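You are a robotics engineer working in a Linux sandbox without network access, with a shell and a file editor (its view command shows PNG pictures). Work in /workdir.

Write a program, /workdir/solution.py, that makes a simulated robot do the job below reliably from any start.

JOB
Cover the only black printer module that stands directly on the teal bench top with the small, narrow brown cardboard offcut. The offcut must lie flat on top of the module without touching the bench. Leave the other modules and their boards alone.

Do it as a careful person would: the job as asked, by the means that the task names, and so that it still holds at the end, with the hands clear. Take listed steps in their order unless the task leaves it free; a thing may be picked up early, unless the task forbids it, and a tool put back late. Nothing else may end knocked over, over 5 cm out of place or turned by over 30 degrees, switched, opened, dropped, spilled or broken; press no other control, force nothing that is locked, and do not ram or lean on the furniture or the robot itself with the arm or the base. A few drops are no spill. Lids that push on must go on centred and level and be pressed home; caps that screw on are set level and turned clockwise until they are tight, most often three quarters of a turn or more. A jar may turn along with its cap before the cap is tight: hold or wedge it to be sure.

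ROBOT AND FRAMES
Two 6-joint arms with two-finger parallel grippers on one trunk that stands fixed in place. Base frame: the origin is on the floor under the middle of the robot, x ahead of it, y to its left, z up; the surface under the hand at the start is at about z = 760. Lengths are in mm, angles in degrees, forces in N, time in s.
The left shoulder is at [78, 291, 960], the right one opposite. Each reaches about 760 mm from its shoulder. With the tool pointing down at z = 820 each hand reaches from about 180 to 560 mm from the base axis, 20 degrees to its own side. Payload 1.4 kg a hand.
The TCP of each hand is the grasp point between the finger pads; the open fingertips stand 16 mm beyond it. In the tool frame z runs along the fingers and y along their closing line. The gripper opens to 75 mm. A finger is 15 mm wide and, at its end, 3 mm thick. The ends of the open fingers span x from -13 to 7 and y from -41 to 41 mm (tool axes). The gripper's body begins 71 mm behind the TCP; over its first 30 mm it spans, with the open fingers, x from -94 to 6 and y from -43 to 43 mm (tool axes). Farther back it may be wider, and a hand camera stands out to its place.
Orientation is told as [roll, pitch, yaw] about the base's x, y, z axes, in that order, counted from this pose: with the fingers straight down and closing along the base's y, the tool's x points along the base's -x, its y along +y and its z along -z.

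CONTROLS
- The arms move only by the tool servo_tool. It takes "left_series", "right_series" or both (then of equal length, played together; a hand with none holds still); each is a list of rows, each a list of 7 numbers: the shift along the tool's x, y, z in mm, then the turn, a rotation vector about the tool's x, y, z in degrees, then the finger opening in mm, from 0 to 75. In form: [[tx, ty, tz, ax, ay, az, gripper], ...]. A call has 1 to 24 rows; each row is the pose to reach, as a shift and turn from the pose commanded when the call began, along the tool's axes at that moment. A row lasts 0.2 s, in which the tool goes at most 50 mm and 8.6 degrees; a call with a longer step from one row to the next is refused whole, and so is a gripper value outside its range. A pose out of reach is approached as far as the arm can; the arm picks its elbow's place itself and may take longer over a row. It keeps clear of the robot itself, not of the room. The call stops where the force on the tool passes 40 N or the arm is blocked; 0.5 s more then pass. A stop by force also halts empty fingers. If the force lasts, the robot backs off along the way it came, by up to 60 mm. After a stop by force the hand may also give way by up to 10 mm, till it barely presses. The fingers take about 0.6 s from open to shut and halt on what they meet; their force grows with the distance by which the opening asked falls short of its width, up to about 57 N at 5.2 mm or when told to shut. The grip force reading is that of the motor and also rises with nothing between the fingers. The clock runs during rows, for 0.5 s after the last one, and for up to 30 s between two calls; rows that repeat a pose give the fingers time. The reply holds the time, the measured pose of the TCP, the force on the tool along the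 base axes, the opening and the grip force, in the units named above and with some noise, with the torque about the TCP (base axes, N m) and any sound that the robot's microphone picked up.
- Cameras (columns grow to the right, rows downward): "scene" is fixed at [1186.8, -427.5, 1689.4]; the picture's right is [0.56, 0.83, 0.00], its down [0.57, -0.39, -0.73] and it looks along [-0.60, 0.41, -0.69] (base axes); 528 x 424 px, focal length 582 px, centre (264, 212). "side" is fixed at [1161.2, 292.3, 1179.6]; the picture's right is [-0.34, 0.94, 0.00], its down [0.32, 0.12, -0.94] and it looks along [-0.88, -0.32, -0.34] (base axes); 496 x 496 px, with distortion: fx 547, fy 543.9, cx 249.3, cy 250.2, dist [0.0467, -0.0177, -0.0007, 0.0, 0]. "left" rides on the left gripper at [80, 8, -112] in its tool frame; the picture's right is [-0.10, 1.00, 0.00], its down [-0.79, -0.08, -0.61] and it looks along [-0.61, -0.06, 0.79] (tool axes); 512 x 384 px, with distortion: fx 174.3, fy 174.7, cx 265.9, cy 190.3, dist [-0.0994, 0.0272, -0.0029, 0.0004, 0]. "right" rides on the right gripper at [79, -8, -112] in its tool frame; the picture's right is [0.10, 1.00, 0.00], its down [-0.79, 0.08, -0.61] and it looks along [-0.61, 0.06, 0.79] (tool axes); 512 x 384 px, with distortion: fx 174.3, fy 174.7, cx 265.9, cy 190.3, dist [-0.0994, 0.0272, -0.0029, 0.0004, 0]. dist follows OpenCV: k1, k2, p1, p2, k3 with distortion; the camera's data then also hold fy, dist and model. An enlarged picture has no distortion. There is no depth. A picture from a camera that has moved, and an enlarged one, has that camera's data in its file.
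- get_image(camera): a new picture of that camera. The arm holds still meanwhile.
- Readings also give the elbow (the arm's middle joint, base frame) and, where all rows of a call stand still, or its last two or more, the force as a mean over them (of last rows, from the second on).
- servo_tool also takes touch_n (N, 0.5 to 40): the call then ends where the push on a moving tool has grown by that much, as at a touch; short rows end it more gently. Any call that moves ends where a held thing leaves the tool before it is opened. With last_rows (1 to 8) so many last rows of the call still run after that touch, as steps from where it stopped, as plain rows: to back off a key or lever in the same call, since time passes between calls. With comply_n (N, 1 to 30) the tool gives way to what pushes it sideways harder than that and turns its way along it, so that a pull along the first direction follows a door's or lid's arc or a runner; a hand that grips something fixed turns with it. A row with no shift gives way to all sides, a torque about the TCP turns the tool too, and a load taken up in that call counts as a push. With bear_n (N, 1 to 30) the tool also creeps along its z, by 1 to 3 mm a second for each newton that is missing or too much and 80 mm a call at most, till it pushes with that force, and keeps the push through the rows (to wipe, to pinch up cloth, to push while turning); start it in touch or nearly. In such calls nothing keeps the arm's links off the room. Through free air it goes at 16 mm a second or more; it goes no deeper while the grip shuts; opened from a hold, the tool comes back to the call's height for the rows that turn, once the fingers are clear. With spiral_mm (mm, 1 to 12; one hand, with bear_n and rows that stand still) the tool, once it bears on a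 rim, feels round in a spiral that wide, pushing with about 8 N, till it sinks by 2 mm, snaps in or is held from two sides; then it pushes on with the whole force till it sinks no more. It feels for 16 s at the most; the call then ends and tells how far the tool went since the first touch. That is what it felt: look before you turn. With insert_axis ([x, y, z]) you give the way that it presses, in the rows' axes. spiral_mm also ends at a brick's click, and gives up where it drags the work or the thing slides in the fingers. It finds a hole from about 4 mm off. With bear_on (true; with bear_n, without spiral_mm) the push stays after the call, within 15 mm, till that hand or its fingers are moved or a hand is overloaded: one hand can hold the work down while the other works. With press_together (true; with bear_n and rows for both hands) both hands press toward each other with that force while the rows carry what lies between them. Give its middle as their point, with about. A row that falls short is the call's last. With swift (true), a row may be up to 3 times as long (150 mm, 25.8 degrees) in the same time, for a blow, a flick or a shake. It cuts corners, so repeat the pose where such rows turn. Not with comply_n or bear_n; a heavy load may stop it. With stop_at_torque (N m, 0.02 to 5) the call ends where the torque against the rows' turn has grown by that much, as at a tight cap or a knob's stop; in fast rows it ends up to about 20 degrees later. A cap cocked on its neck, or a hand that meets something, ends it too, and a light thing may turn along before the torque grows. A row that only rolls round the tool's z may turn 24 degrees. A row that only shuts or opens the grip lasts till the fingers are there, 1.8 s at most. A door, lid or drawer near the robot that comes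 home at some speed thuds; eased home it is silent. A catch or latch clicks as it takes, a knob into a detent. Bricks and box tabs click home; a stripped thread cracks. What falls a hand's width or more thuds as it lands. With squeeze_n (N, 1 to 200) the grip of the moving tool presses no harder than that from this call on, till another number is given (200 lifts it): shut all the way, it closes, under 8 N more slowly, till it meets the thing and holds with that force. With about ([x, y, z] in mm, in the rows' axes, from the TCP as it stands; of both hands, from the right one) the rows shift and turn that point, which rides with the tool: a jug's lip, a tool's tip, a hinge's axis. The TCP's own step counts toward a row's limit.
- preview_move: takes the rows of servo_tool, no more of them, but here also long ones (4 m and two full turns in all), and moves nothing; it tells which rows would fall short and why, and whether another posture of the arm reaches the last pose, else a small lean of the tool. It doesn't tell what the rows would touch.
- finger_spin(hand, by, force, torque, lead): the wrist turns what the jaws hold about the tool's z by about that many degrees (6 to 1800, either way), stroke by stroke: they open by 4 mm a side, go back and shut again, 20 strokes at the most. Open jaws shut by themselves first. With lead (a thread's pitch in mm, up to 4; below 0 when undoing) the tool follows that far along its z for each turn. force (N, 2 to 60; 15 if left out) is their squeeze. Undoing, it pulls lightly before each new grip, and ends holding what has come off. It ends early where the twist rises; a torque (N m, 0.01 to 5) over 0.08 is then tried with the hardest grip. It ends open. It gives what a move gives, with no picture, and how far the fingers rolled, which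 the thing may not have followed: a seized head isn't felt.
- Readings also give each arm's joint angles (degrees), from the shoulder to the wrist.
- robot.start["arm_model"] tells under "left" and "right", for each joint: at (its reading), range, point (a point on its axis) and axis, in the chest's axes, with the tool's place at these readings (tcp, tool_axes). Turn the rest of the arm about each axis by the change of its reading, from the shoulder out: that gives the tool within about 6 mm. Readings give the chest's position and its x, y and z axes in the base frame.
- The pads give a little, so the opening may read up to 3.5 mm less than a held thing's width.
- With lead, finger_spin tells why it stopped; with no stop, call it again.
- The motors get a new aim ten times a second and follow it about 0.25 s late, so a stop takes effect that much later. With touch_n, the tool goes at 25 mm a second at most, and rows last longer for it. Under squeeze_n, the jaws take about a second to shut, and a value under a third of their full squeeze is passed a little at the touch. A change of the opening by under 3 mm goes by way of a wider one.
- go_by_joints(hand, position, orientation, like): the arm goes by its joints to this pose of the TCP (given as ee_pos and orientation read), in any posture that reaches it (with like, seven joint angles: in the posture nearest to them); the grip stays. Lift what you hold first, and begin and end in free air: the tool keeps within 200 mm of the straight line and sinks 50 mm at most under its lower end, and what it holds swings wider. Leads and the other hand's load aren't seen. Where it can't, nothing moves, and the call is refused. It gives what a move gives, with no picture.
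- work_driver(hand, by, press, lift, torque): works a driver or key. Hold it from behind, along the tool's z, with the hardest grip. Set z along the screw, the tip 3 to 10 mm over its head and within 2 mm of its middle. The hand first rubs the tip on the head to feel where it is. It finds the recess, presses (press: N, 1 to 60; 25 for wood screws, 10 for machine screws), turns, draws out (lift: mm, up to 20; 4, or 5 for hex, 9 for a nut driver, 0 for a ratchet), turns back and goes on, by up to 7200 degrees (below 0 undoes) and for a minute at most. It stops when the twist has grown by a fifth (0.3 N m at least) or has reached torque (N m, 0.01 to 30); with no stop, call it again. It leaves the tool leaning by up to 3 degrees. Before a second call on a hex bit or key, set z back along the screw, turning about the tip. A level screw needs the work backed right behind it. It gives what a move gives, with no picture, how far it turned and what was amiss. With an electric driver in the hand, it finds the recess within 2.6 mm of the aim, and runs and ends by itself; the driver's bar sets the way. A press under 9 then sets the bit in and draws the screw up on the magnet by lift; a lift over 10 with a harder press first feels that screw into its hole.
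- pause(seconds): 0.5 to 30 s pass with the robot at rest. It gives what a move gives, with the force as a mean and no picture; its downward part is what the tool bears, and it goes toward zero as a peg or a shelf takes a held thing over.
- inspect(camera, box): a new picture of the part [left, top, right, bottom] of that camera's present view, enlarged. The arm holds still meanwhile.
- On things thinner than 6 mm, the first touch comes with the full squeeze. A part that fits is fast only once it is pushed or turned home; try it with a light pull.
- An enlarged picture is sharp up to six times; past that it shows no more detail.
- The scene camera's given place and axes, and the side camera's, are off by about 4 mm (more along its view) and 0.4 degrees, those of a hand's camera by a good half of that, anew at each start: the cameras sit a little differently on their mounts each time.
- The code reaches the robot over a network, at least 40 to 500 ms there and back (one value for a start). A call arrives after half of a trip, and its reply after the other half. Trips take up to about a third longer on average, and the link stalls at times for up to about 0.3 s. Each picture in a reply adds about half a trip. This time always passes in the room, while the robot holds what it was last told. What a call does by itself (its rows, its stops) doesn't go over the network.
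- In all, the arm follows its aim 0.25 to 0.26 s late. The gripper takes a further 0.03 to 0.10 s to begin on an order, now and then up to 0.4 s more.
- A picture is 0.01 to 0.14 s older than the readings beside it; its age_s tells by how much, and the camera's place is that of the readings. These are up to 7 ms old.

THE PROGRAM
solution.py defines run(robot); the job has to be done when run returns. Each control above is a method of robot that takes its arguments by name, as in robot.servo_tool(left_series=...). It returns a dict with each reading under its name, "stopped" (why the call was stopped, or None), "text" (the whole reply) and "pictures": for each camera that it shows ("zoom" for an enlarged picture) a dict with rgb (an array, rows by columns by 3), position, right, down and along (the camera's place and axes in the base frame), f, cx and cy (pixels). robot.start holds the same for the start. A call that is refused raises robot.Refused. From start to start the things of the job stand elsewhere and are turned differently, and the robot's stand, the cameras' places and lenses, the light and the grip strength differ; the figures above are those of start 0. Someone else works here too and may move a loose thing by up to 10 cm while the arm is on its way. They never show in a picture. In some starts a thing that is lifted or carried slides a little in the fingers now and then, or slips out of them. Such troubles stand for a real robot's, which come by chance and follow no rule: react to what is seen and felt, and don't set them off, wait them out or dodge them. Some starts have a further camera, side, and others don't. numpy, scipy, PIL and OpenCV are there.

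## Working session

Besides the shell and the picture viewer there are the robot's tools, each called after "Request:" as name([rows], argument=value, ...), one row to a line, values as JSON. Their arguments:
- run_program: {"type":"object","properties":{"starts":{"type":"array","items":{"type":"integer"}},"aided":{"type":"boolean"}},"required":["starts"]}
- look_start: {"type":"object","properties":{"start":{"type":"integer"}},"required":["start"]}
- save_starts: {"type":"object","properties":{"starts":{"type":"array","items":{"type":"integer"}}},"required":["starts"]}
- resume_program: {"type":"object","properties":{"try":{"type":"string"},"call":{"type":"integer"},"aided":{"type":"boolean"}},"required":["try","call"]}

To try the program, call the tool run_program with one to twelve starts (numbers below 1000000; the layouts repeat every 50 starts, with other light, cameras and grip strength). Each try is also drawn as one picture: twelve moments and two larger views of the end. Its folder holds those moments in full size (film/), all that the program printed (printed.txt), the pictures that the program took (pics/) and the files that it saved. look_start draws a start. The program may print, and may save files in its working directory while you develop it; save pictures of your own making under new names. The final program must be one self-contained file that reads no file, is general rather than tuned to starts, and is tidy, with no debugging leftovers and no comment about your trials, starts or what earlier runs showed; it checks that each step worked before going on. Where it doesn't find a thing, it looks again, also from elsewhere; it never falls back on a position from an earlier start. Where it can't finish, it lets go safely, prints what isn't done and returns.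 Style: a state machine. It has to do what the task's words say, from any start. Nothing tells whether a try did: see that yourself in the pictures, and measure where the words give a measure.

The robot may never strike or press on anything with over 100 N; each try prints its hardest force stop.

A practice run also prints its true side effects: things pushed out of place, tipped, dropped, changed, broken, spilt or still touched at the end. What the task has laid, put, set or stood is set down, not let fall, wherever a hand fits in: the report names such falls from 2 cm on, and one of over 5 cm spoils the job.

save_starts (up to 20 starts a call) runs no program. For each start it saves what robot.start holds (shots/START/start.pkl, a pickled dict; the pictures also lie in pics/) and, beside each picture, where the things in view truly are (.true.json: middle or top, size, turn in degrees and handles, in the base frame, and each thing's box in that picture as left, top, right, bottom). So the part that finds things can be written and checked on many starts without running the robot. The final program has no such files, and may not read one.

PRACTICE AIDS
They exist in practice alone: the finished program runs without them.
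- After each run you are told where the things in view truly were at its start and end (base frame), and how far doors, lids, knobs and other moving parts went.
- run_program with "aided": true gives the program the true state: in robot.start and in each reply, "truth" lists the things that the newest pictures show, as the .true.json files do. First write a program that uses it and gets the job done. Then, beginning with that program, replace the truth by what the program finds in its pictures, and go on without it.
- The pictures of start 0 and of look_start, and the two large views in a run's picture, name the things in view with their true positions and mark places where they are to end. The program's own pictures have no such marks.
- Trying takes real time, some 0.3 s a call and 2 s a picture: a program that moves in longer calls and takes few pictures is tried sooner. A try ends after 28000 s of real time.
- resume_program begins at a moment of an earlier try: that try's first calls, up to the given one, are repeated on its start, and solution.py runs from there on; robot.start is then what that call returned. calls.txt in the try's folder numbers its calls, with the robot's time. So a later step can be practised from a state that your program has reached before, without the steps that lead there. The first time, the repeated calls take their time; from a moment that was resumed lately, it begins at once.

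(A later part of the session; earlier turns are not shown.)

Request:
run_program(starts=[11,13,14,15,16,17,18,19,20,21,22,23], aided=true)

```text
start 11: the program ran to its end; ended at 115 s after 128 calls; force stops 0; side effects: none; picture: runs/016_start11/film.png
truly, at the start (base frame, mm): cardboard offcut middle [494.0, 110.0, 761.0], turned -30.0 degrees; printer module middle [536.0, -202.0, 776.0], turned -147.0 degrees; screwdriver cord middle [402.0, -456.0, 766.0]
truly, at the end (base frame, mm): cardboard offcut middle [525.0, -193.0, 793.0], turned -51.0 degrees; printer module middle [536.0, -202.0, 776.0], turned -147.0 degrees; screwdriver cord middle [402.0, -456.0, 766.0]
The offcut lies flat on the module.
STT.....PCLV

start 13: the program ran to its end; ended at 138 s after 123 calls; force stops 0; side effects: none; picture: runs/016_start13/film.png
truly, at the start (base frame, mm): cardboard offcut middle [593.0, 165.0, 761.0], turned -87.0 degrees; printer module middle [548.0, -148.0, 776.0], turned -21.0 degrees; small module board middle [552.0, -138.0, 761.0], turned -21.0 degrees; screwdriver cord middle [367.0, -491.0, 766.0]
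truly, at the end (base frame, mm): cardboard offcut middle [543.0, -158.0, 793.0], turned -103.0 degrees; printer module middle [548.0, -148.0, 776.0], turned -21.0 degrees; screwdriver cord middle [367.0, -491.0, 766.0]; small module board middle [552.0, -138.0, 761.0], turned -21.0 degrees
The offcut lies flat on the module.
STT....PCLV

start 14: the program ran to its end; ended at 346 s after 296 calls; force stops 0; side effects: none; picture: runs/016_start14/film.png
truly, at the start (base frame, mm): cardboard offcut middle [376.0, 107.0, 761.0], turned -152.0 degrees; printer module middle [578.0, -51.0, 776.0], turned 142.0 degrees; small module board middle [571.0, -59.0, 761.0], turned 142.0 degrees; screwdriver cord middle [332.0, -456.0, 766.0]
truly, at the end (base frame, mm): cardboard offcut middle [571.0, 357.0, 761.0], turned -168.0 degrees; printer module middle [578.0, -51.0, 776.0], turned 142.0 degrees; screwdriver cord middle [332.0, -456.0, 766.0]
Not done: the module is not covered, because the step 'survey' keeps going wrong.
ST........T..PSPSPSSSSS

start 15: the program ran to its end; ended at 106 s after 101 calls; force stops 0; side effects: none; picture: runs/016_start15/film.png
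truly, at the start (base frame, mm): cardboard offcut middle [513.0, 55.0, 761.0], turned -14.0 degrees; printer module middle [590.0, -287.0, 776.0], turned -139.0 degrees; screwdriver cord middle [402.0, -527.0, 766.0]
truly, at the end (base frame, mm): cardboard offcut middle [578.0, -276.0, 793.0], turned -18.0 degrees; printer module middle [590.0, -287.0, 776.0], turned -139.0 degrees
truly, parts that move: start lever turns from 0 (shut) to 5 (open) degrees: -0 at the start, -0 to -0 on the way, -0 at the end; screwdriver bit turns from 0 (shut) to 360 (open) degrees: 0 at the start, 0 to 0 on the way, 0 at the end; direction switch slides from 0 (shut) to 8 (open) mm: -0 at the start, -0 to -0 on the way, -0 at the end
The offcut lies flat on the module.
ST..PCLV

start 16: the program ran to its end; ended at 95 s after 106 calls; force stops 0; side effects: none; picture: runs/016_start16/film.png
truly, at the start (base frame, mm): cardboard offcut middle [576.0, 168.0, 761.0], turned -179.0 degrees; printer module middle [717.0, -179.0, 776.0], turned -43.0 degrees; screwdriver cord middle [402.0, -456.0, 766.0]; small module board middle [724.0, -172.0, 761.0], turned -43.0 degrees
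truly, at the end (base frame, mm): cardboard offcut middle [705.0, -193.0, 793.0], turned 155.0 degrees; printer module middle [717.0, -179.0, 776.0], turned -43.0 degrees; screwdriver cord middle [402.0, -456.0, 766.0]
truly, parts that move: start lever turns from 0 (shut) to 5 (open) degrees: -0 at the start, -0 to -0 on the way, -0 at the end; direction switch slides from 0 (shut) to 8 (open) mm: -0 at the start, -0 to -0 on the way, -0 at the end; screwdriver bit turns from 0 (shut) to 360 (open) degrees: 0 at the start, 0 to 0 on the way, 0 at the end
The offcut lies flat on the module.
ST...PCLV

start 17: the program ran to its end; ended at 133 s after 151 calls; force stops 0; side effects: none; picture: runs/016_start17/film.png
truly, at the start (base frame, mm): cardboard offcut middle [534.0, 81.0, 761.0], turned -118.0 degrees; printer module middle [614.0, -213.0, 776.0], turned -132.0 degrees; screwdriver cord middle [402.0, -456.0, 766.0]; supply switch middle [219.0, -584.0, 819.0], turned to 11.0 degrees (shut -11.0, open 11.0)
truly, at the end (base frame, mm): cardboard offcut middle [604.0, -204.0, 793.0], turned -93.0 degrees; printer module middle [614.0, -213.0, 776.0], turned -132.0 degrees; screwdriver cord middle [402.0, -456.0, 766.0]
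truly, parts that move: supply switch turns from -11 (shut) to 11 (open) degrees: 11 at the start, 11 to 11 on the way, 11 at the end; direction switch slides from 0 (shut) to 8 (open) mm: -0 at the start, -0 to -0 on the way, -0 at the end; start lever turns from 0 (shut) to 5 (open) degrees: -0 at the start, -0 to -0 on the way, -0 at the end; screwdriver bit turns from 0 (shut) to 360 (open) degrees: 0 at the start, 0 to 0 on the way, 0 at the end
The offcut lies flat on the module.
STT.....T.PCLV

start 18: the program ran to its end; ended at 176 s after 171 calls; force stops 0; side effects: none; picture: runs/016_start18/film.png
truly, at the start (base frame, mm): cardboard offcut middle [630.0, 87.0, 761.0], turned -153.0 degrees; printer module middle [624.0, -191.0, 776.0], turned 179.0 degrees; screwdriver cord middle [367.0, -491.0, 766.0]
truly, at the end (base frame, mm): cardboard offcut middle [625.0, -179.0, 793.0], turned 136.0 degrees; printer module middle [624.0, -191.0, 776.0], turned 179.0 degrees; screwdriver cord middle [367.0, -491.0, 766.0]
The offcut lies flat on the module.
ST..T.....T.PPCLV

start 19: the program ran to its end; ended at 104 s after 124 calls; force stops 0; side effects: none; picture: runs/016_start19/film.png
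truly, at the start (base frame, mm): cardboard offcut middle [620.0, 241.0, 761.0], turned -47.0 degrees; printer module middle [521.0, -194.0, 776.0], turned 141.0 degrees; screwdriver cord middle [402.0, -456.0, 766.0]
truly, at the end (base frame, mm): cardboard offcut middle [527.0, -185.0, 793.0], turned -82.0 degrees; printer module middle [521.0, -194.0, 776.0], turned 141.0 degrees; screwdriver cord middle [402.0, -456.0, 766.0]
truly, parts that move: screwdriver bit turns from 0 (shut) to 360 (open) degrees: 0 at the start, 0 to 0 on the way, 0 at the end
The offcut lies flat on the module.
STT....PCLV

start 20: the program ran to its end; ended at 147 s after 130 calls; force stops 0; side effects: none; picture: runs/016_start20/film.png
truly, at the start (base frame, mm): cardboard offcut middle [526.0, 181.0, 761.0], turned -117.0 degrees; printer module middle [534.0, -187.0, 776.0], turned -94.0 degrees; small module board middle [544.0, -188.0, 761.0], turned -94.0 degrees; screwdriver cord middle [367.0, -491.0, 766.0]
truly, at the end (base frame, mm): cardboard offcut middle [519.0, -188.0, 793.0], turned -130.0 degrees; printer module middle [534.0, -187.0, 776.0], turned -94.0 degrees; screwdriver cord middle [367.0, -491.0, 766.0]; small module board middle [544.0, -188.0, 761.0], turned -94.0 degrees
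The offcut lies flat on the module.
STT...T.PCLV

start 21: the program ran to its end; ended at 158 s after 163 calls; force stops 0; side effects: none; picture: runs/016_start21/film.png
truly, at the start (base frame, mm): cardboard offcut middle [496.0, 126.0, 761.0], turned 135.0 degrees; printer module middle [564.0, -118.0, 776.0], turned -126.0 degrees; small module board middle [572.0, -124.0, 761.0], turned -126.0 degrees
truly, at the end (base frame, mm): cardboard offcut middle [552.0, -112.0, 793.0], turned 82.0 degrees; printer module middle [564.0, -118.0, 776.0], turned -126.0 degrees
The offcut lies flat on the module.
STT........T.PCLV

start 22: the program ran to its end; ended at 131 s after 110 calls; force stops 0; side effects: none; picture: runs/016_start22/film.png
truly, at the start (base frame, mm): cardboard offcut middle [525.0, 11.0, 761.0], turned -114.0 degrees; printer module middle [631.0, -208.0, 776.0], turned -81.0 degrees; screwdriver cord middle [367.0, -562.0, 766.0]; small module board middle [641.0, -207.0, 761.0], turned -82.0 degrees
truly, at the end (base frame, mm): cardboard offcut middle [615.0, -209.0, 793.0], turned -88.0 degrees; printer module middle [631.0, -208.0, 776.0], turned -82.0 degrees
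The offcut lies flat on the module.
ST.....PCLV

start 23: the program ran to its end; ended at 171 s after 155 calls; force stops 0; side effects: none; picture: runs/016_start23/film.png
truly, at the start (base frame, mm): cardboard offcut middle [455.0, 99.0, 761.0], turned 37.0 degrees; printer module middle [567.0, -128.0, 776.0], turned 33.0 degrees; screwdriver cord middle [367.0, -420.0, 766.0]
truly, at the end (base frame, mm): cardboard offcut middle [571.0, -140.0, 793.0], turned -49.0 degrees; printer module middle [567.0, -128.0, 776.0], turned 33.0 degrees; screwdriver cord middle [367.0, -420.0, 766.0]; supply switch middle [184.0, -548.0, 819.0], turned to 11.0 degrees (shut -11.0, open 11.0)
truly, parts that move: supply switch turns from -11 (shut) to 11 (open) degrees: 11 at the start, 11 to 11 on the way, 11 at the end
The offcut lies flat on the module.
STT.....T...PCLV
```

```bash
cd /workdir/dev; wc -l p*.py; ls ../runs | tail -30
```

```text
   28 p0_head.py
  130 p1_geom.py
  412 p2_vision.py
  142 p3_plan.py
  184 p3b_push.py
   70 p4_arm.py
  304 p5_job.py
   58 p9_dev.py
    8 pv.py
 1336 total
012_start12
012_start2
012_start4
013_start1
013_start18
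013_start7
014_start1
014_start16
014_start18
014_start7
015_start10
015_start12
015_start3
015_start5
015_start6
015_start7
015_start8
015_start9
016_start11
016_start13
016_start14
016_start15
016_start16
016_start17
016_start18
016_start19
016_start20
016_start21
016_start22
016_start23
```

```bash
cd /workdir/dev; cat p0_head.py p1_geom.py p2_vision.py
```

```text
"""Cover the lone printer module with the cardboard offcut.

The offcut is wider than the jaws open, so the left hand first pushes it until
one end overhangs the bench edge, pinches that end with the tool level, carries
it over the module and lays it down. The right hand's camera, parked above the
bench, and the fixed cameras measure every step.
Lengths are in mm, angles in degrees, places in the base frame.
"""
from dataclasses import dataclass

import cv2
import numpy as np
from scipy.linalg import block_diag
from scipy.ndimage import minimum_filter
from scipy.spatial.transform import Rotation

BENCH_Z = 760.0
CARD_HALF = np.array([130.0, 62.5, 1.5])
MODULE_HALF = np.array([35.5, 28.0, 16.0])
MODULE_TOP = BENCH_Z + 2 * MODULE_HALF[2]
SHOULDER = {"left": np.array([60.0, 300.0, 960.0]), "right": np.array([60.0, -300.0, 960.0])}
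UP = np.array([0.0, 0.0, 1.0])


class Failure(Exception):
    """The job cannot be carried on."""


# ---------------------------------------------------------------- geometry

def turn(axis, degrees):
    """Rotation matrices about a base axis, for a number or an array of angles."""
    angle = np.radians(np.asarray(degrees, float))
    k = "xyz".index(axis)
    i, j = (k + 1) % 3, (k + 2) % 3
    matrix = np.zeros(angle.shape + (3, 3))
    matrix[..., k, k] = 1
    matrix[..., i, i] = matrix[..., j, j] = np.cos(angle)
    matrix[..., j, i] = np.sin(angle)
    matrix[..., i, j] = -np.sin(angle)
    return matrix


def from_vector(degrees):
    return Rotation.from_rotvec(degrees, degrees=True).as_matrix()


def to_vector(matrix):
    return Rotation.from_matrix(matrix).as_rotvec(degrees=True)


def rotate(matrix, vector):
    return (matrix @ np.asarray(vector, float)[..., None])[..., 0]


def direction(heading):
    return turn("z", heading)[..., 0]


def heading_of(vector):
    return np.degrees(np.arctan2(vector[..., 1], vector[..., 0]))


def flat_length(vector):
    return np.hypot(vector[..., 0], vector[..., 1])


def wrap(angle, period=360.0):
    return (angle + period / 2) % period - period / 2


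def at_height(point, z):
    point = np.array(point, float)
    point[..., 2] = z
    return point


def combinations(*values):
    return [grid.ravel() for grid in np.meshgrid(*values, indexing="ij")]


@dataclass
class Pose:
    """A place and three axes (the columns); both may hold whole arrays of them."""
    point: np.ndarray
    axes: np.ndarray

    def __matmul__(self, other):
        return Pose(self.to_base(other.point), self.axes @ other.axes)

    def __getitem__(self, index):
        return Pose(self.point[index], self.axes[index])

    def inverse(self):
        back = np.swapaxes(self.axes, -1, -2)
        return Pose(-rotate(back, self.point), back)

    def to_base(self, local):
        return self.point + rotate(self.axes, local)

    def to_local(self, point):
        return self.inverse().to_base(point)

    def shifted(self, shift):
        return Pose(self.point + shift, self.axes)

    def nudged(self, change):
        """Shifted by change[:3] and turned about its own place by change[3:]."""
        return Pose(self.point + change[:3], from_vector(change[3:]) @ self.axes)

    @property
    def yaw(self):
        return heading_of(self.axes[..., 0])

    @property
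    def tilt(self):
        return np.degrees(np.arccos(np.clip(self.axes[..., 2, 2], -1, 1)))


def difference(pose, other):
    """The shift and turn that nudge the other pose into the first."""
    return np.concatenate([pose.point - other.point, to_vector(pose.axes @ other.axes.T)])


def lying(point, yaw):
    """The pose of the offcut flat on the bench."""
    return Pose(at_height(point, BENCH_Z + CARD_HALF[2]), turn("z", yaw))


def box_corners(half):
    """The top corners of a box, anticlockwise, then the bottom ones."""
    return np.array([[x, y, z] for z in (1, -1)
                     for x, y in ((1, 1), (-1, 1), (-1, -1), (1, -1))]) * half


def card_gap(card, point):
    """How far a point lies outside the offcut's outline (negative inside)."""
    excess = np.abs(card.to_local(point)[..., :2]) - CARD_HALF[:2]
    return flat_length(np.maximum(excess, 0)) + np.minimum(excess.max(axis=-1), 0)


@dataclass
class Edge:
    """The bench's edge: the heading of its inward normal and its offset."""
    heading: float
    offset: float

    def inside(self, point):
        return point @ direction(self.heading) - self.offset

    def along(self, point):
        return point @ direction(self.heading + 90)

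    def place(self, along, inside):
        frame = np.stack(np.broadcast_arrays(self.offset + inside, along, BENCH_Z), -1)
        return rotate(turn("z", self.heading), frame)


# ------------------------------------------------------------------ vision

@dataclass
class Camera:
    """A camera's name, the correction to its told pose, and whether that is known yet."""
    name: str
    fix: np.ndarray
    aligned: bool = False


class View:
    """One picture with its colour classes and its camera's geometry."""

    def __init__(self, camera, picture):
        self.camera = camera
        self.rgb = np.ascontiguousarray(picture["rgb"], np.uint8)
        self.size = np.array(self.rgb.shape[1::-1])
        self.told = Pose(np.array(picture["position"], float), Rotation.from_matrix(
            np.transpose([picture["right"], picture["down"], picture["along"]])).as_matrix())
        self.focal = np.array([picture["f"], picture.get("fy", picture["f"])], float)
        self.centre = np.array([picture["cx"], picture["cy"]], float) - 0.5
        dist = picture.get("dist")
        self.dist = np.zeros(5) if dist is None else np.array(dist, float)
        smooth = cv2.GaussianBlur(self.rgb.astype(np.float32) / 255, (0, 0), 0.7)
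        hue, colour, self.value = np.moveaxis(cv2.cvtColor(smooth, cv2.COLOR_RGB2HSV), -1, 0)
        self.teal = (hue > 170) & (hue < 215) & (colour > 0.24) & (self.value > 0.12)
        self.brown = (hue > 8) & (hue < np.where(colour > 0.62, 38, 44)) & (colour > 0.17) & (self.value > 0.14)
        level = np.median(self.value[self.teal]) if self.teal.any() else 0.55
        shadow = self.teal & (colour > 0.5) & (self.value > 0.25 * level)
        self.black = (self.value < 0.42 * level) & ~shadow
        self.dull = (self.value < 0.7 * level) & (colour < 0.3)
        self.pale = (self.value > level) & (colour <= 0.3)

    @property
    def pose(self):
        return self.told.nudged(self.camera.fix)

    def pixels(self, points):
        pose = self.pose
        local = (points - pose.point) @ pose.axes
        x, y = np.moveaxis(local[..., :2] / np.maximum(local[..., 2:], 1e-3), -1, 0)
        k1, k2, p1, p2, k3 = self.dist
        r2 = np.minimum(x * x + y * y, 4.0)
        gain = 1 + r2 * (k1 + r2 * (k2 + r2 * k3))
        plane = np.stack([x * gain + 2 * p1 * x * y + p2 * (r2 + 2 * x * x),
                          y * gain + 2 * p2 * x * y + p1 * (r2 + 2 * y * y)], -1)
        return np.clip(plane * self.focal + self.centre, -1e4, 1e4)

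    def rays(self, pixels):
        """Unit rays through pixels, in the camera's own axes."""
        if not len(pixels):
            return np.zeros((0, 3))
        plane = ((np.asarray(pixels, float) - self.centre) / self.focal).reshape(-1, 1, 2)
        plane = cv2.undistortPointsIter(plane, np.eye(3), self.dist, None, None,
                                        (cv2.TERM_CRITERIA_COUNT, 30, 0))[:, 0]
        rays = np.column_stack([plane, np.ones(len(plane))])
        return rays / np.linalg.norm(rays, axis=1, keepdims=True)

    def sample(self, mask, points):
        """The mask's value at the picture of each point; 0 out of view."""
        pixels = self.pixels(points).astype(np.float32)
        return cv2.remap(mask.astype(np.float32), pixels, None, cv2.INTER_LINEAR)

    def scale(self, point):
        """Pixels per mm at a point."""
        return self.focal[0] / np.linalg.norm(point - self.pose.point)

    def painted(self, points):
        """The mask of the points' convex hull in the picture."""
        mask = np.zeros(self.rgb.shape[:2], np.uint8)
        cv2.fillConvexPoly(mask, cv2.convexHull(np.round(self.pixels(points.reshape(-1, 3))).astype(np.int32)), 1)
        return mask.astype(bool)

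    def outline(self, mask, hidden, count=160):
        """Rays along a mask's border, save where it meets `hidden` or the frame."""
        contours, _ = cv2.findContours(mask.astype(np.uint8), cv2.RETR_EXTERNAL, cv2.CHAIN_APPROX_NONE)
        pixels = np.concatenate([c[:, 0] for c in contours] + [np.zeros((0, 2), int)])
        keep = np.all((pixels > 1) & (pixels < self.size - 2), axis=1) & ~hidden[pixels[:, 1], pixels[:, 0]]
        pixels = pixels[keep]
        return self.rays(pixels[::max(1, len(pixels) // count)])


def morph(mask, operation, radius):
    size = 2 * max(1, int(round(radius))) + 1
    kernel = cv2.getStructuringElement(cv2.MORPH_ELLIPSE, (size, size))
    return cv2.morphologyEx(mask.astype(np.uint8), operation, kernel).astype(bool)


def on_plane(pose, rays, z):
    """Where a camera's rays meet a level plane."""
    rays = rays @ pose.axes.T
    return pose.point + rays * ((z - pose.point[2]) / np.minimum(rays[:, 2], -1e-3))[:, None]


def level_grid(centre, yaw, half, step, z):
    x, y = np.meshgrid(np.arange(-half, half + 1, step), np.arange(-half, half + 1, step))
    return at_height(np.stack([x, y, 0 * x], -1) @ turn("z", yaw).T + centre, z)


def search_card(views, centre, half, z=BENCH_Z + 3):
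    """The level pose at which a brown rectangle of the offcut's size fits best."""
    step = 5
    grid = level_grid(centre, 0, half + 170, step, z)
    brown = np.mean([view.sample(view.brown, grid) for view in views], axis=0)
    teal = np.mean([view.sample(view.teal, grid) for view in views], axis=0)
    offsets = level_grid(np.zeros(3), 0, 185, step, 0)
    within = np.abs(grid - centre)[..., :2].max(axis=-1) <= half
    best = (0.12, None)
    for yaw in range(0, 180, 5):
        gap = card_gap(Pose(np.zeros(3), turn("z", yaw)), offsets)
        body, rim = np.float32(gap < 0), np.float32((gap > 12) & (gap < 38))
        score = (cv2.filter2D(brown - 0.7 * teal, -1, body / body.sum())
                 - 2.0 * cv2.filter2D(brown, -1, rim / rim.sum())) * within
        index = np.unravel_index(score.argmax(), score.shape)
        if score[index] > best[0]:
            best = (score[index], Pose(grid[index] - CARD_HALF[2] * UP, turn("z", yaw)))
    return best[1]


def card_outline(view, card, slack):
    """Rays along the unhidden border of the brown patch where the offcut should be."""
    scale = view.scale(card.point)
    corners = card.to_base(box_corners(CARD_HALF))
    expected = view.painted(corners)
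    region = view.painted(corners[:, None] + box_corners(slack * np.array([0.8, 0.8, 0.5])))
    count, labels = cv2.connectedComponents(np.uint8(morph(view.brown, cv2.MORPH_OPEN, 2.5 * scale) & region))
    nearness = np.exp(-cv2.distanceTransform(np.uint8(~expected), cv2.DIST_L2, 3) / (0.3 * slack * scale))
    weight, area = np.bincount(labels.ravel(), nearness.ravel(), count), np.bincount(labels.ravel(), None, count)
    weight[0] = 0
    mask = (((weight == weight.max()) | (weight > 0.9 * area)) & (weight > 100 * scale ** 2))[labels]
    hidden = (view.dull | view.black) & ~morph(mask, cv2.MORPH_DILATE, 3 * scale)
    hidden = morph(morph(hidden, cv2.MORPH_OPEN, 1.5 * scale) | ~region, cv2.MORPH_DILATE, 5 * scale + 1)
    return view.outline(morph(mask, cv2.MORPH_DILATE, 1), hidden)


def card_agreement(view, camera, rays, card):
    """How well a picture bears out a pose of the offcut; under 1 it does not."""
    errors, _, places = outline_errors(camera, rays, card)
    fitting = np.abs(errors) < 2.5
    bearings = heading_of(card.to_local(places[fitting]) / CARD_HALF)
    seen = view.pose @ camera.inverse() @ card
    local = level_grid(np.zeros(3), 0, 150, 5, CARD_HALF[2])
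    gap, grid = card_gap(Pose(np.zeros(3), np.eye(3)), local), seen.to_base(local)
    bench = view.sample(view.teal, grid)[gap < -6].mean()
    spill = view.sample(view.brown, grid)[(gap > 8) & (gap < 18)].mean()
    return min(fitting.mean() / 0.4, len(np.unique(bearings // 10)) / 10, 2 - bench / 0.06, 2 - spill / 0.25)


def outline_errors(camera, rays, card):
    """For each ray: how far it passes outside the offcut, which way, and where."""
    rays = rays @ camera.axes.T
    corners = (card.to_base(box_corners(CARD_HALF)) - camera.point).reshape(2, 4, 3)
    sides = np.roll(corners, -1, axis=1) - corners
    normals = np.cross(corners, sides)
    normals /= np.linalg.norm(normals, axis=-1, keepdims=True)
    sight = card.point - camera.point
    normals *= -np.sign(normals @ sight)[..., None]
    outside = normals @ rays.T
    side = outside.min(axis=0).argmax(axis=0)
    layer = outside[:, side, np.arange(len(rays))].argmin(axis=0)
    normal, corner = normals[layer, side], corners[layer, side]
    across = np.cross(normal, sides[layer, side])
    depth = np.sum(corner * across, axis=1) / np.sum(rays * across, axis=1)
    distance = np.linalg.norm(sight)
    reach = rays * np.clip(depth, max(distance - 150, 20), distance + 150)[:, None]
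    return np.sum(normal * reach, axis=1), normal, camera.point + reach


def sighting_errors(camera, ray, point):
    """The same for a ray that should pass through a point."""
    ray = camera.axes @ ray
    side = np.cross(ray, UP) / flat_length(ray)
    normals = np.array([side, np.cross(ray, side)])
    return normals @ (camera.point - point), normals, np.array([point, point])


def leverage(normals, places, pivot):
    """How errors along normals change as a body shifts and turns about its pivot."""
    return np.hstack([normals, np.radians(np.cross(places - pivot, normals))])


def module_candidates(views, centre, half):
    """Places of black lumps of the module's size with teal bench all round, best first."""
    step = 4
    grid = level_grid(centre, 0, half + 100, step, BENCH_Z + MODULE_HALF[2])
    radius = flat_length(level_grid(np.zeros(3), 0, 100, step, 0))
    core, rim = np.float32(radius < 30), np.float32((radius > 62) & (radius < 92))
    within = np.abs(grid - centre)[..., :2].max(axis=-1) <= half
    found = []
    for view in views:
        black = view.sample(view.black, grid)
        score = (cv2.filter2D(black, -1, core / core.sum()) - 2.5 * cv2.filter2D(black, -1, rim / rim.sum()))
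        bench = cv2.filter2D(view.sample(view.teal, grid), -1, rim / rim.sum())
        score = score * np.minimum(bench / 0.7, 1) * (bench > 0.3) * within
        for _ in range(3):
            index = np.unravel_index(score.argmax(), score.shape)
            if score[index] > 0.2:
                found.append((score[index], grid[index]))
            score = score * (flat_length(grid - grid[index]) > 70)
    return [point for _, point in sorted(found, key=lambda item: -item[0])]


def module_sighting(view, guess):
    """The ray to the middle of a whole, free-standing module near a guess, or None."""
    scale = view.scale(guess)
    lumps = morph(morph(view.black, cv2.MORPH_CLOSE, 3 * scale), cv2.MORPH_OPEN, 6 * scale)
    solid = np.zeros(lumps.shape, np.uint8)
    contours, _ = cv2.findContours(morph(view.black, cv2.MORPH_CLOSE, 4 * scale).astype(np.uint8),
                                   cv2.RETR_EXTERNAL, cv2.CHAIN_APPROX_SIMPLE)
    cv2.drawContours(solid, contours, -1, 1, cv2.FILLED)
    solid = morph(solid & (~view.teal | view.black) | lumps, cv2.MORPH_CLOSE, 1.5 * scale)
    contours, _ = cv2.findContours(morph(solid, cv2.MORPH_OPEN, 6.5 * scale).astype(np.uint8),
                                   cv2.RETR_EXTERNAL, cv2.CHAIN_APPROX_SIMPLE)
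    expected = view.painted(guess + box_corners(MODULE_HALF)).sum()
    for contour in contours:
        hull = cv2.convexHull(contour)
        moments = cv2.moments(hull)
        framed = np.all((hull[:, 0] > 2) & (hull[:, 0] < view.size - 3))
        if not framed or not 0.55 < moments["m00"] / max(expected, 1) < 1.35:
            continue
        middle = np.array([moments["m10"], moments["m01"]]) / moments["m00"]
        body = cv2.fillConvexPoly(np.zeros(lumps.shape, np.uint8), hull, 1).astype(bool)
        rim = morph(body, cv2.MORPH_DILATE, 16 * scale) & ~morph(body, cv2.MORPH_DILATE, 6 * scale)
        free = view.brown[rim].mean() < 0.1 and (view.teal | view.pale)[rim].mean() > 0.7
        close = np.linalg.norm(middle - view.pixels(guess)) < 45 * scale
        if free and close and view.black[body].mean() > 0.45:
            return view.rays([middle])[0]
    return None


def fit_edge(view, near):
    """The straight border of the teal top that faces the left shoulder, or None."""
    scale = view.scale(near)
    count, labels = cv2.connectedComponents(morph(view.teal, cv2.MORPH_OPEN, 3 * scale).astype(np.uint8))
    around = view.painted(near + box_corners(np.array([170, 170, 0])))
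    top = labels == 1 + np.argmax(np.bincount(labels[around], minlength=count + 1)[1:])
    rays = view.outline(top, morph(view.brown | view.black, cv2.MORPH_DILATE, 6 * scale + 1), 800)
    points = on_plane(view.pose, rays, BENCH_Z)
    points = points[flat_length(points - near) < 550]
    best, edge = 20, None
    for heading in np.arange(-180, 180, 1.0):
        offsets = np.sort(points @ direction(heading))
        beyond = np.arange(len(offsets))
        score = np.searchsorted(offsets, offsets + 7) - 1.5 * beyond
        score *= (offsets > SHOULDER["left"] @ direction(heading)) & (offsets < view.pose.point @ direction(heading))
        if len(score) and score.max() > best:
            best, edge = score.max(), Edge(heading, offsets[score.argmax()] + 3.5)
    if edge is None:
        return None
    for width in (6, 4, 3):
        line = points[np.abs(edge.inside(points)) < width]
        if len(line) < 20 or np.ptp(edge.along(line)) < 150:
            return None
        heading = edge.heading - np.degrees(np.arctan(np.polyfit(edge.along(line), edge.inside(line), 1)[0]))
        edge = Edge(heading, np.mean(line @ direction(heading)) - 0.5 / scale)
    return edge


class Clutter:
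    """Distance from each place on the bench to the nearest thing other than the offcut."""
    STEP, HALF, CENTRE = 5, 600, np.array([600.0, 0.0, 0.0])

    def __init__(self, views, card, edge):
        grid = level_grid(self.CENTRE, 0, self.HALF, self.STEP, BENCH_Z + 5)
        taken = np.any([view.sample(view.black | view.brown | view.dull, grid) > 0.5 for view in views], axis=0)
        taken &= np.all([view.sample(view.teal & ~view.black, grid) < 0.9 for view in views], axis=0)
        taken &= (card_gap(card, grid) > 25) & (edge.inside(grid) > 25)
        self.distance = self.STEP * cv2.distanceTransform(np.uint8(~taken), cv2.DIST_L2, 3)

    def gap(self, points):
        index = np.round((points - self.CENTRE + self.HALF)[..., :2] / self.STEP).astype(int)
        index = np.clip(index, 0, len(self.distance) - 1)
        return self.distance[index[..., 1], index[..., 0]]


class Eyes:
    """All cameras. Every measurement also refines where each camera truly is."""
    MOUNT_DOUBT = np.array([4.0, 4.0, 4.0, 0.4, 0.4, 0.4])
    HAND_DOUBT = np.array([8.0, 8.0, 8.0, 3.5, 3.5, 3.5])
    DRIFT = np.array([0.2, 0.2, 0.2, 0.02, 0.02, 0.02])

    def __init__(self, robot):
        self.robot = robot
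        names = [name for name in ("scene", "side", "right", "left") if name in robot.start["pictures"]]
        self.cameras = {name: Camera(name, np.zeros(6), name not in SHOULDER) for name in names}
        self.slots = {name: slice(6 * k, 6 * k + 6) for k, name in enumerate(names)}
        self.doubt = np.diag(np.concatenate(
            [self.HAND_DOUBT if name in SHOULDER else self.MOUNT_DOUBT for name in names]) ** 2)
        self.fixed = [name for name in names if name not in SHOULDER]
        self.wide = {}

    def hand_moved(self, hand):
        """A hand's camera lies differently in each posture: forget what was known of it."""
        slot = self.slots[hand]
        self.doubt[slot, :] = self.doubt[:, slot] = 0
        self.doubt[slot, slot] = np.diag(self.HAND_DOUBT ** 2)
        self.cameras[hand] = Camera(hand, np.zeros(6))
        self.wide.pop(hand, None)

    def glance(self, name):
        """A new picture of a camera's whole view."""
        self.wide[name] = View(self.cameras[name], self.robot.get_image(camera=name)["pictures"][name])
        return self.wide[name]

    def zoom(self, name, points, margin):
        """An enlarged picture round some points, or None where they are out of view."""
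        wide = self.wide.get(name) or self.glance(name)
        points = np.atleast_2d(points)
        pixels = wide.pixels((points[:, None] + box_corners(margin * np.array([1, 1, 0.3]))).reshape(-1, 3))
        low = np.clip(pixels.min(axis=0), 0, wide.size).astype(int)
        high = np.clip(pixels.max(axis=0), 0, wide.size).astype(int)
        if np.any(high - low < 20):
            return None
        if np.max((high - low) / wide.size) > 0.75:
            return self.glance(name)
        reply = self.robot.inspect(camera=name, box=low.tolist() + high.tolist())
        return View(self.cameras[name], reply["pictures"]["zoom"])

    def outlines(self, names, guess, slack):
        """The offcut's outline in every one of these cameras that shows enough of it."""
        found = []
        for name in names:
            unsure = 0 if self.cameras[name].aligned else 0.12 * np.linalg.norm(
                guess.point - (self.wide.get(name) or self.glance(name)).pose.point)
            view = self.zoom(name, guess.to_base(box_corners(CARD_HALF)), slack + unsure)
            rays = [] if view is None else card_outline(view, guess, slack + unsure)
            if len(rays) >= 30:
                found.append((view, rays))
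        return found

    def sightings(self, names, guess):
        """Rays to the module from every one of these cameras that shows it whole."""
        views = [self.zoom(name, guess, 90) for name in names if self.cameras[name].aligned]
        rays = [(view, module_sighting(view, guess)) for view in views if view is not None]
        return [(view, ray) for view, ray in rays if ray is not None]

    def card(self, names, guess, spread):
        """The offcut's pose near a guess, or None."""
        return self.fit_card(self.outlines(names, guess, 15 + 1.5 * spread[:3].max()), guess, spread)

    def fit_card(self, outlines, guess, spread):
        """The pose that explains the outlines; cameras that disagree are left out."""
        while outlines:
            def terms(change, poses):
                card = guess.nudged(change)
                for (view, rays), pose in zip(outlines, poses):
                    errors, normals, places = outline_errors(pose, rays, card)
                    yield errors, normals, places, -leverage(normals, places, card.point)

            views = [view for view, _ in outlines]
            state, doubt, _ = self.solve(views, terms, spread, np.geomspace(50, 1.5, 24))
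            merit = [card_agreement(view, self.pose_in(view, state), rays, guess.nudged(state[:6]))
                     for view, rays in outlines]
            if min(merit) < 1:
                outlines = [item for k, item in enumerate(outlines) if k != np.argmin(merit)]
                continue
            sigma = np.sqrt(np.diag(doubt)[:6])
            if sigma[:3].max() > 7 or sigma[3:].max() > 1.5:
                return None
            self.commit(views, state, doubt)
            return guess.nudged(state[:6])
        return None

    def module(self, names, guess):
        """The middle of the module near a guess, or None."""
        sightings = self.sightings(names, guess)
        if not any(view.camera.name != "side" for view, _ in sightings):
            return None

        def terms(change, poses):
            for (view, ray), pose in zip(sightings, poses):
                errors, normals, places = sighting_errors(pose, ray, guess + change[:3])
                yield errors, normals, places, -leverage(normals, places, places)

        views = [view for view, _ in sightings]
        state, doubt, errors = self.solve(views, terms, np.array([50, 50, 0.1, 1, 1, 1]), np.geomspace(50, 4, 8))
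        if np.median([np.linalg.norm(error) for error in errors]) > 8:
            return None
        self.commit(views, state, doubt)
        return guess + state[:3]

    def pose_in(self, view, state):
        return view.told.nudged(state[6:][self.slots[view.camera.name]])

    def solve(self, views, terms, spread, widths):
        """Robust Gauss-Newton over a thing's change of pose and all cameras' corrections."""
        start = np.concatenate([np.zeros(6)] + [camera.fix for camera in self.cameras.values()])
        drift = np.diag(np.tile(self.DRIFT, len(self.cameras)) ** 2)
        prior = block_diag(np.diag(spread ** -2.0), np.linalg.inv(self.doubt + drift))
        state = start.copy()
        for width in widths:
            normal, pull, errors = prior.copy(), prior @ (start - state), []
            poses = [self.pose_in(view, state) for view in views]
            for view, pose, (error, ways, places, slope) in zip(views, poses, terms(state[:6], poses)):
                rows = np.zeros((len(error), len(state)))
                rows[:, :6] = slope
                rows[:, 6:][:, self.slots[view.camera.name]] = leverage(ways, places, pose.point)
                weight = 1 / (max(3.0, 0.5 * width) * (1 + (error / width / 1.5) ** 2)) ** 2
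                normal += rows.T * weight @ rows
                pull -= rows.T @ (weight * error)
                errors.append(error)
            state += np.linalg.solve(normal, pull)
        return state, np.linalg.inv(normal), errors

    def commit(self, views, state, doubt):
        self.doubt = doubt[6:, 6:]
        for name, camera in self.cameras.items():
            camera.fix = state[6:][self.slots[name]]
        for view in views:
            view.camera.aligned = True
```

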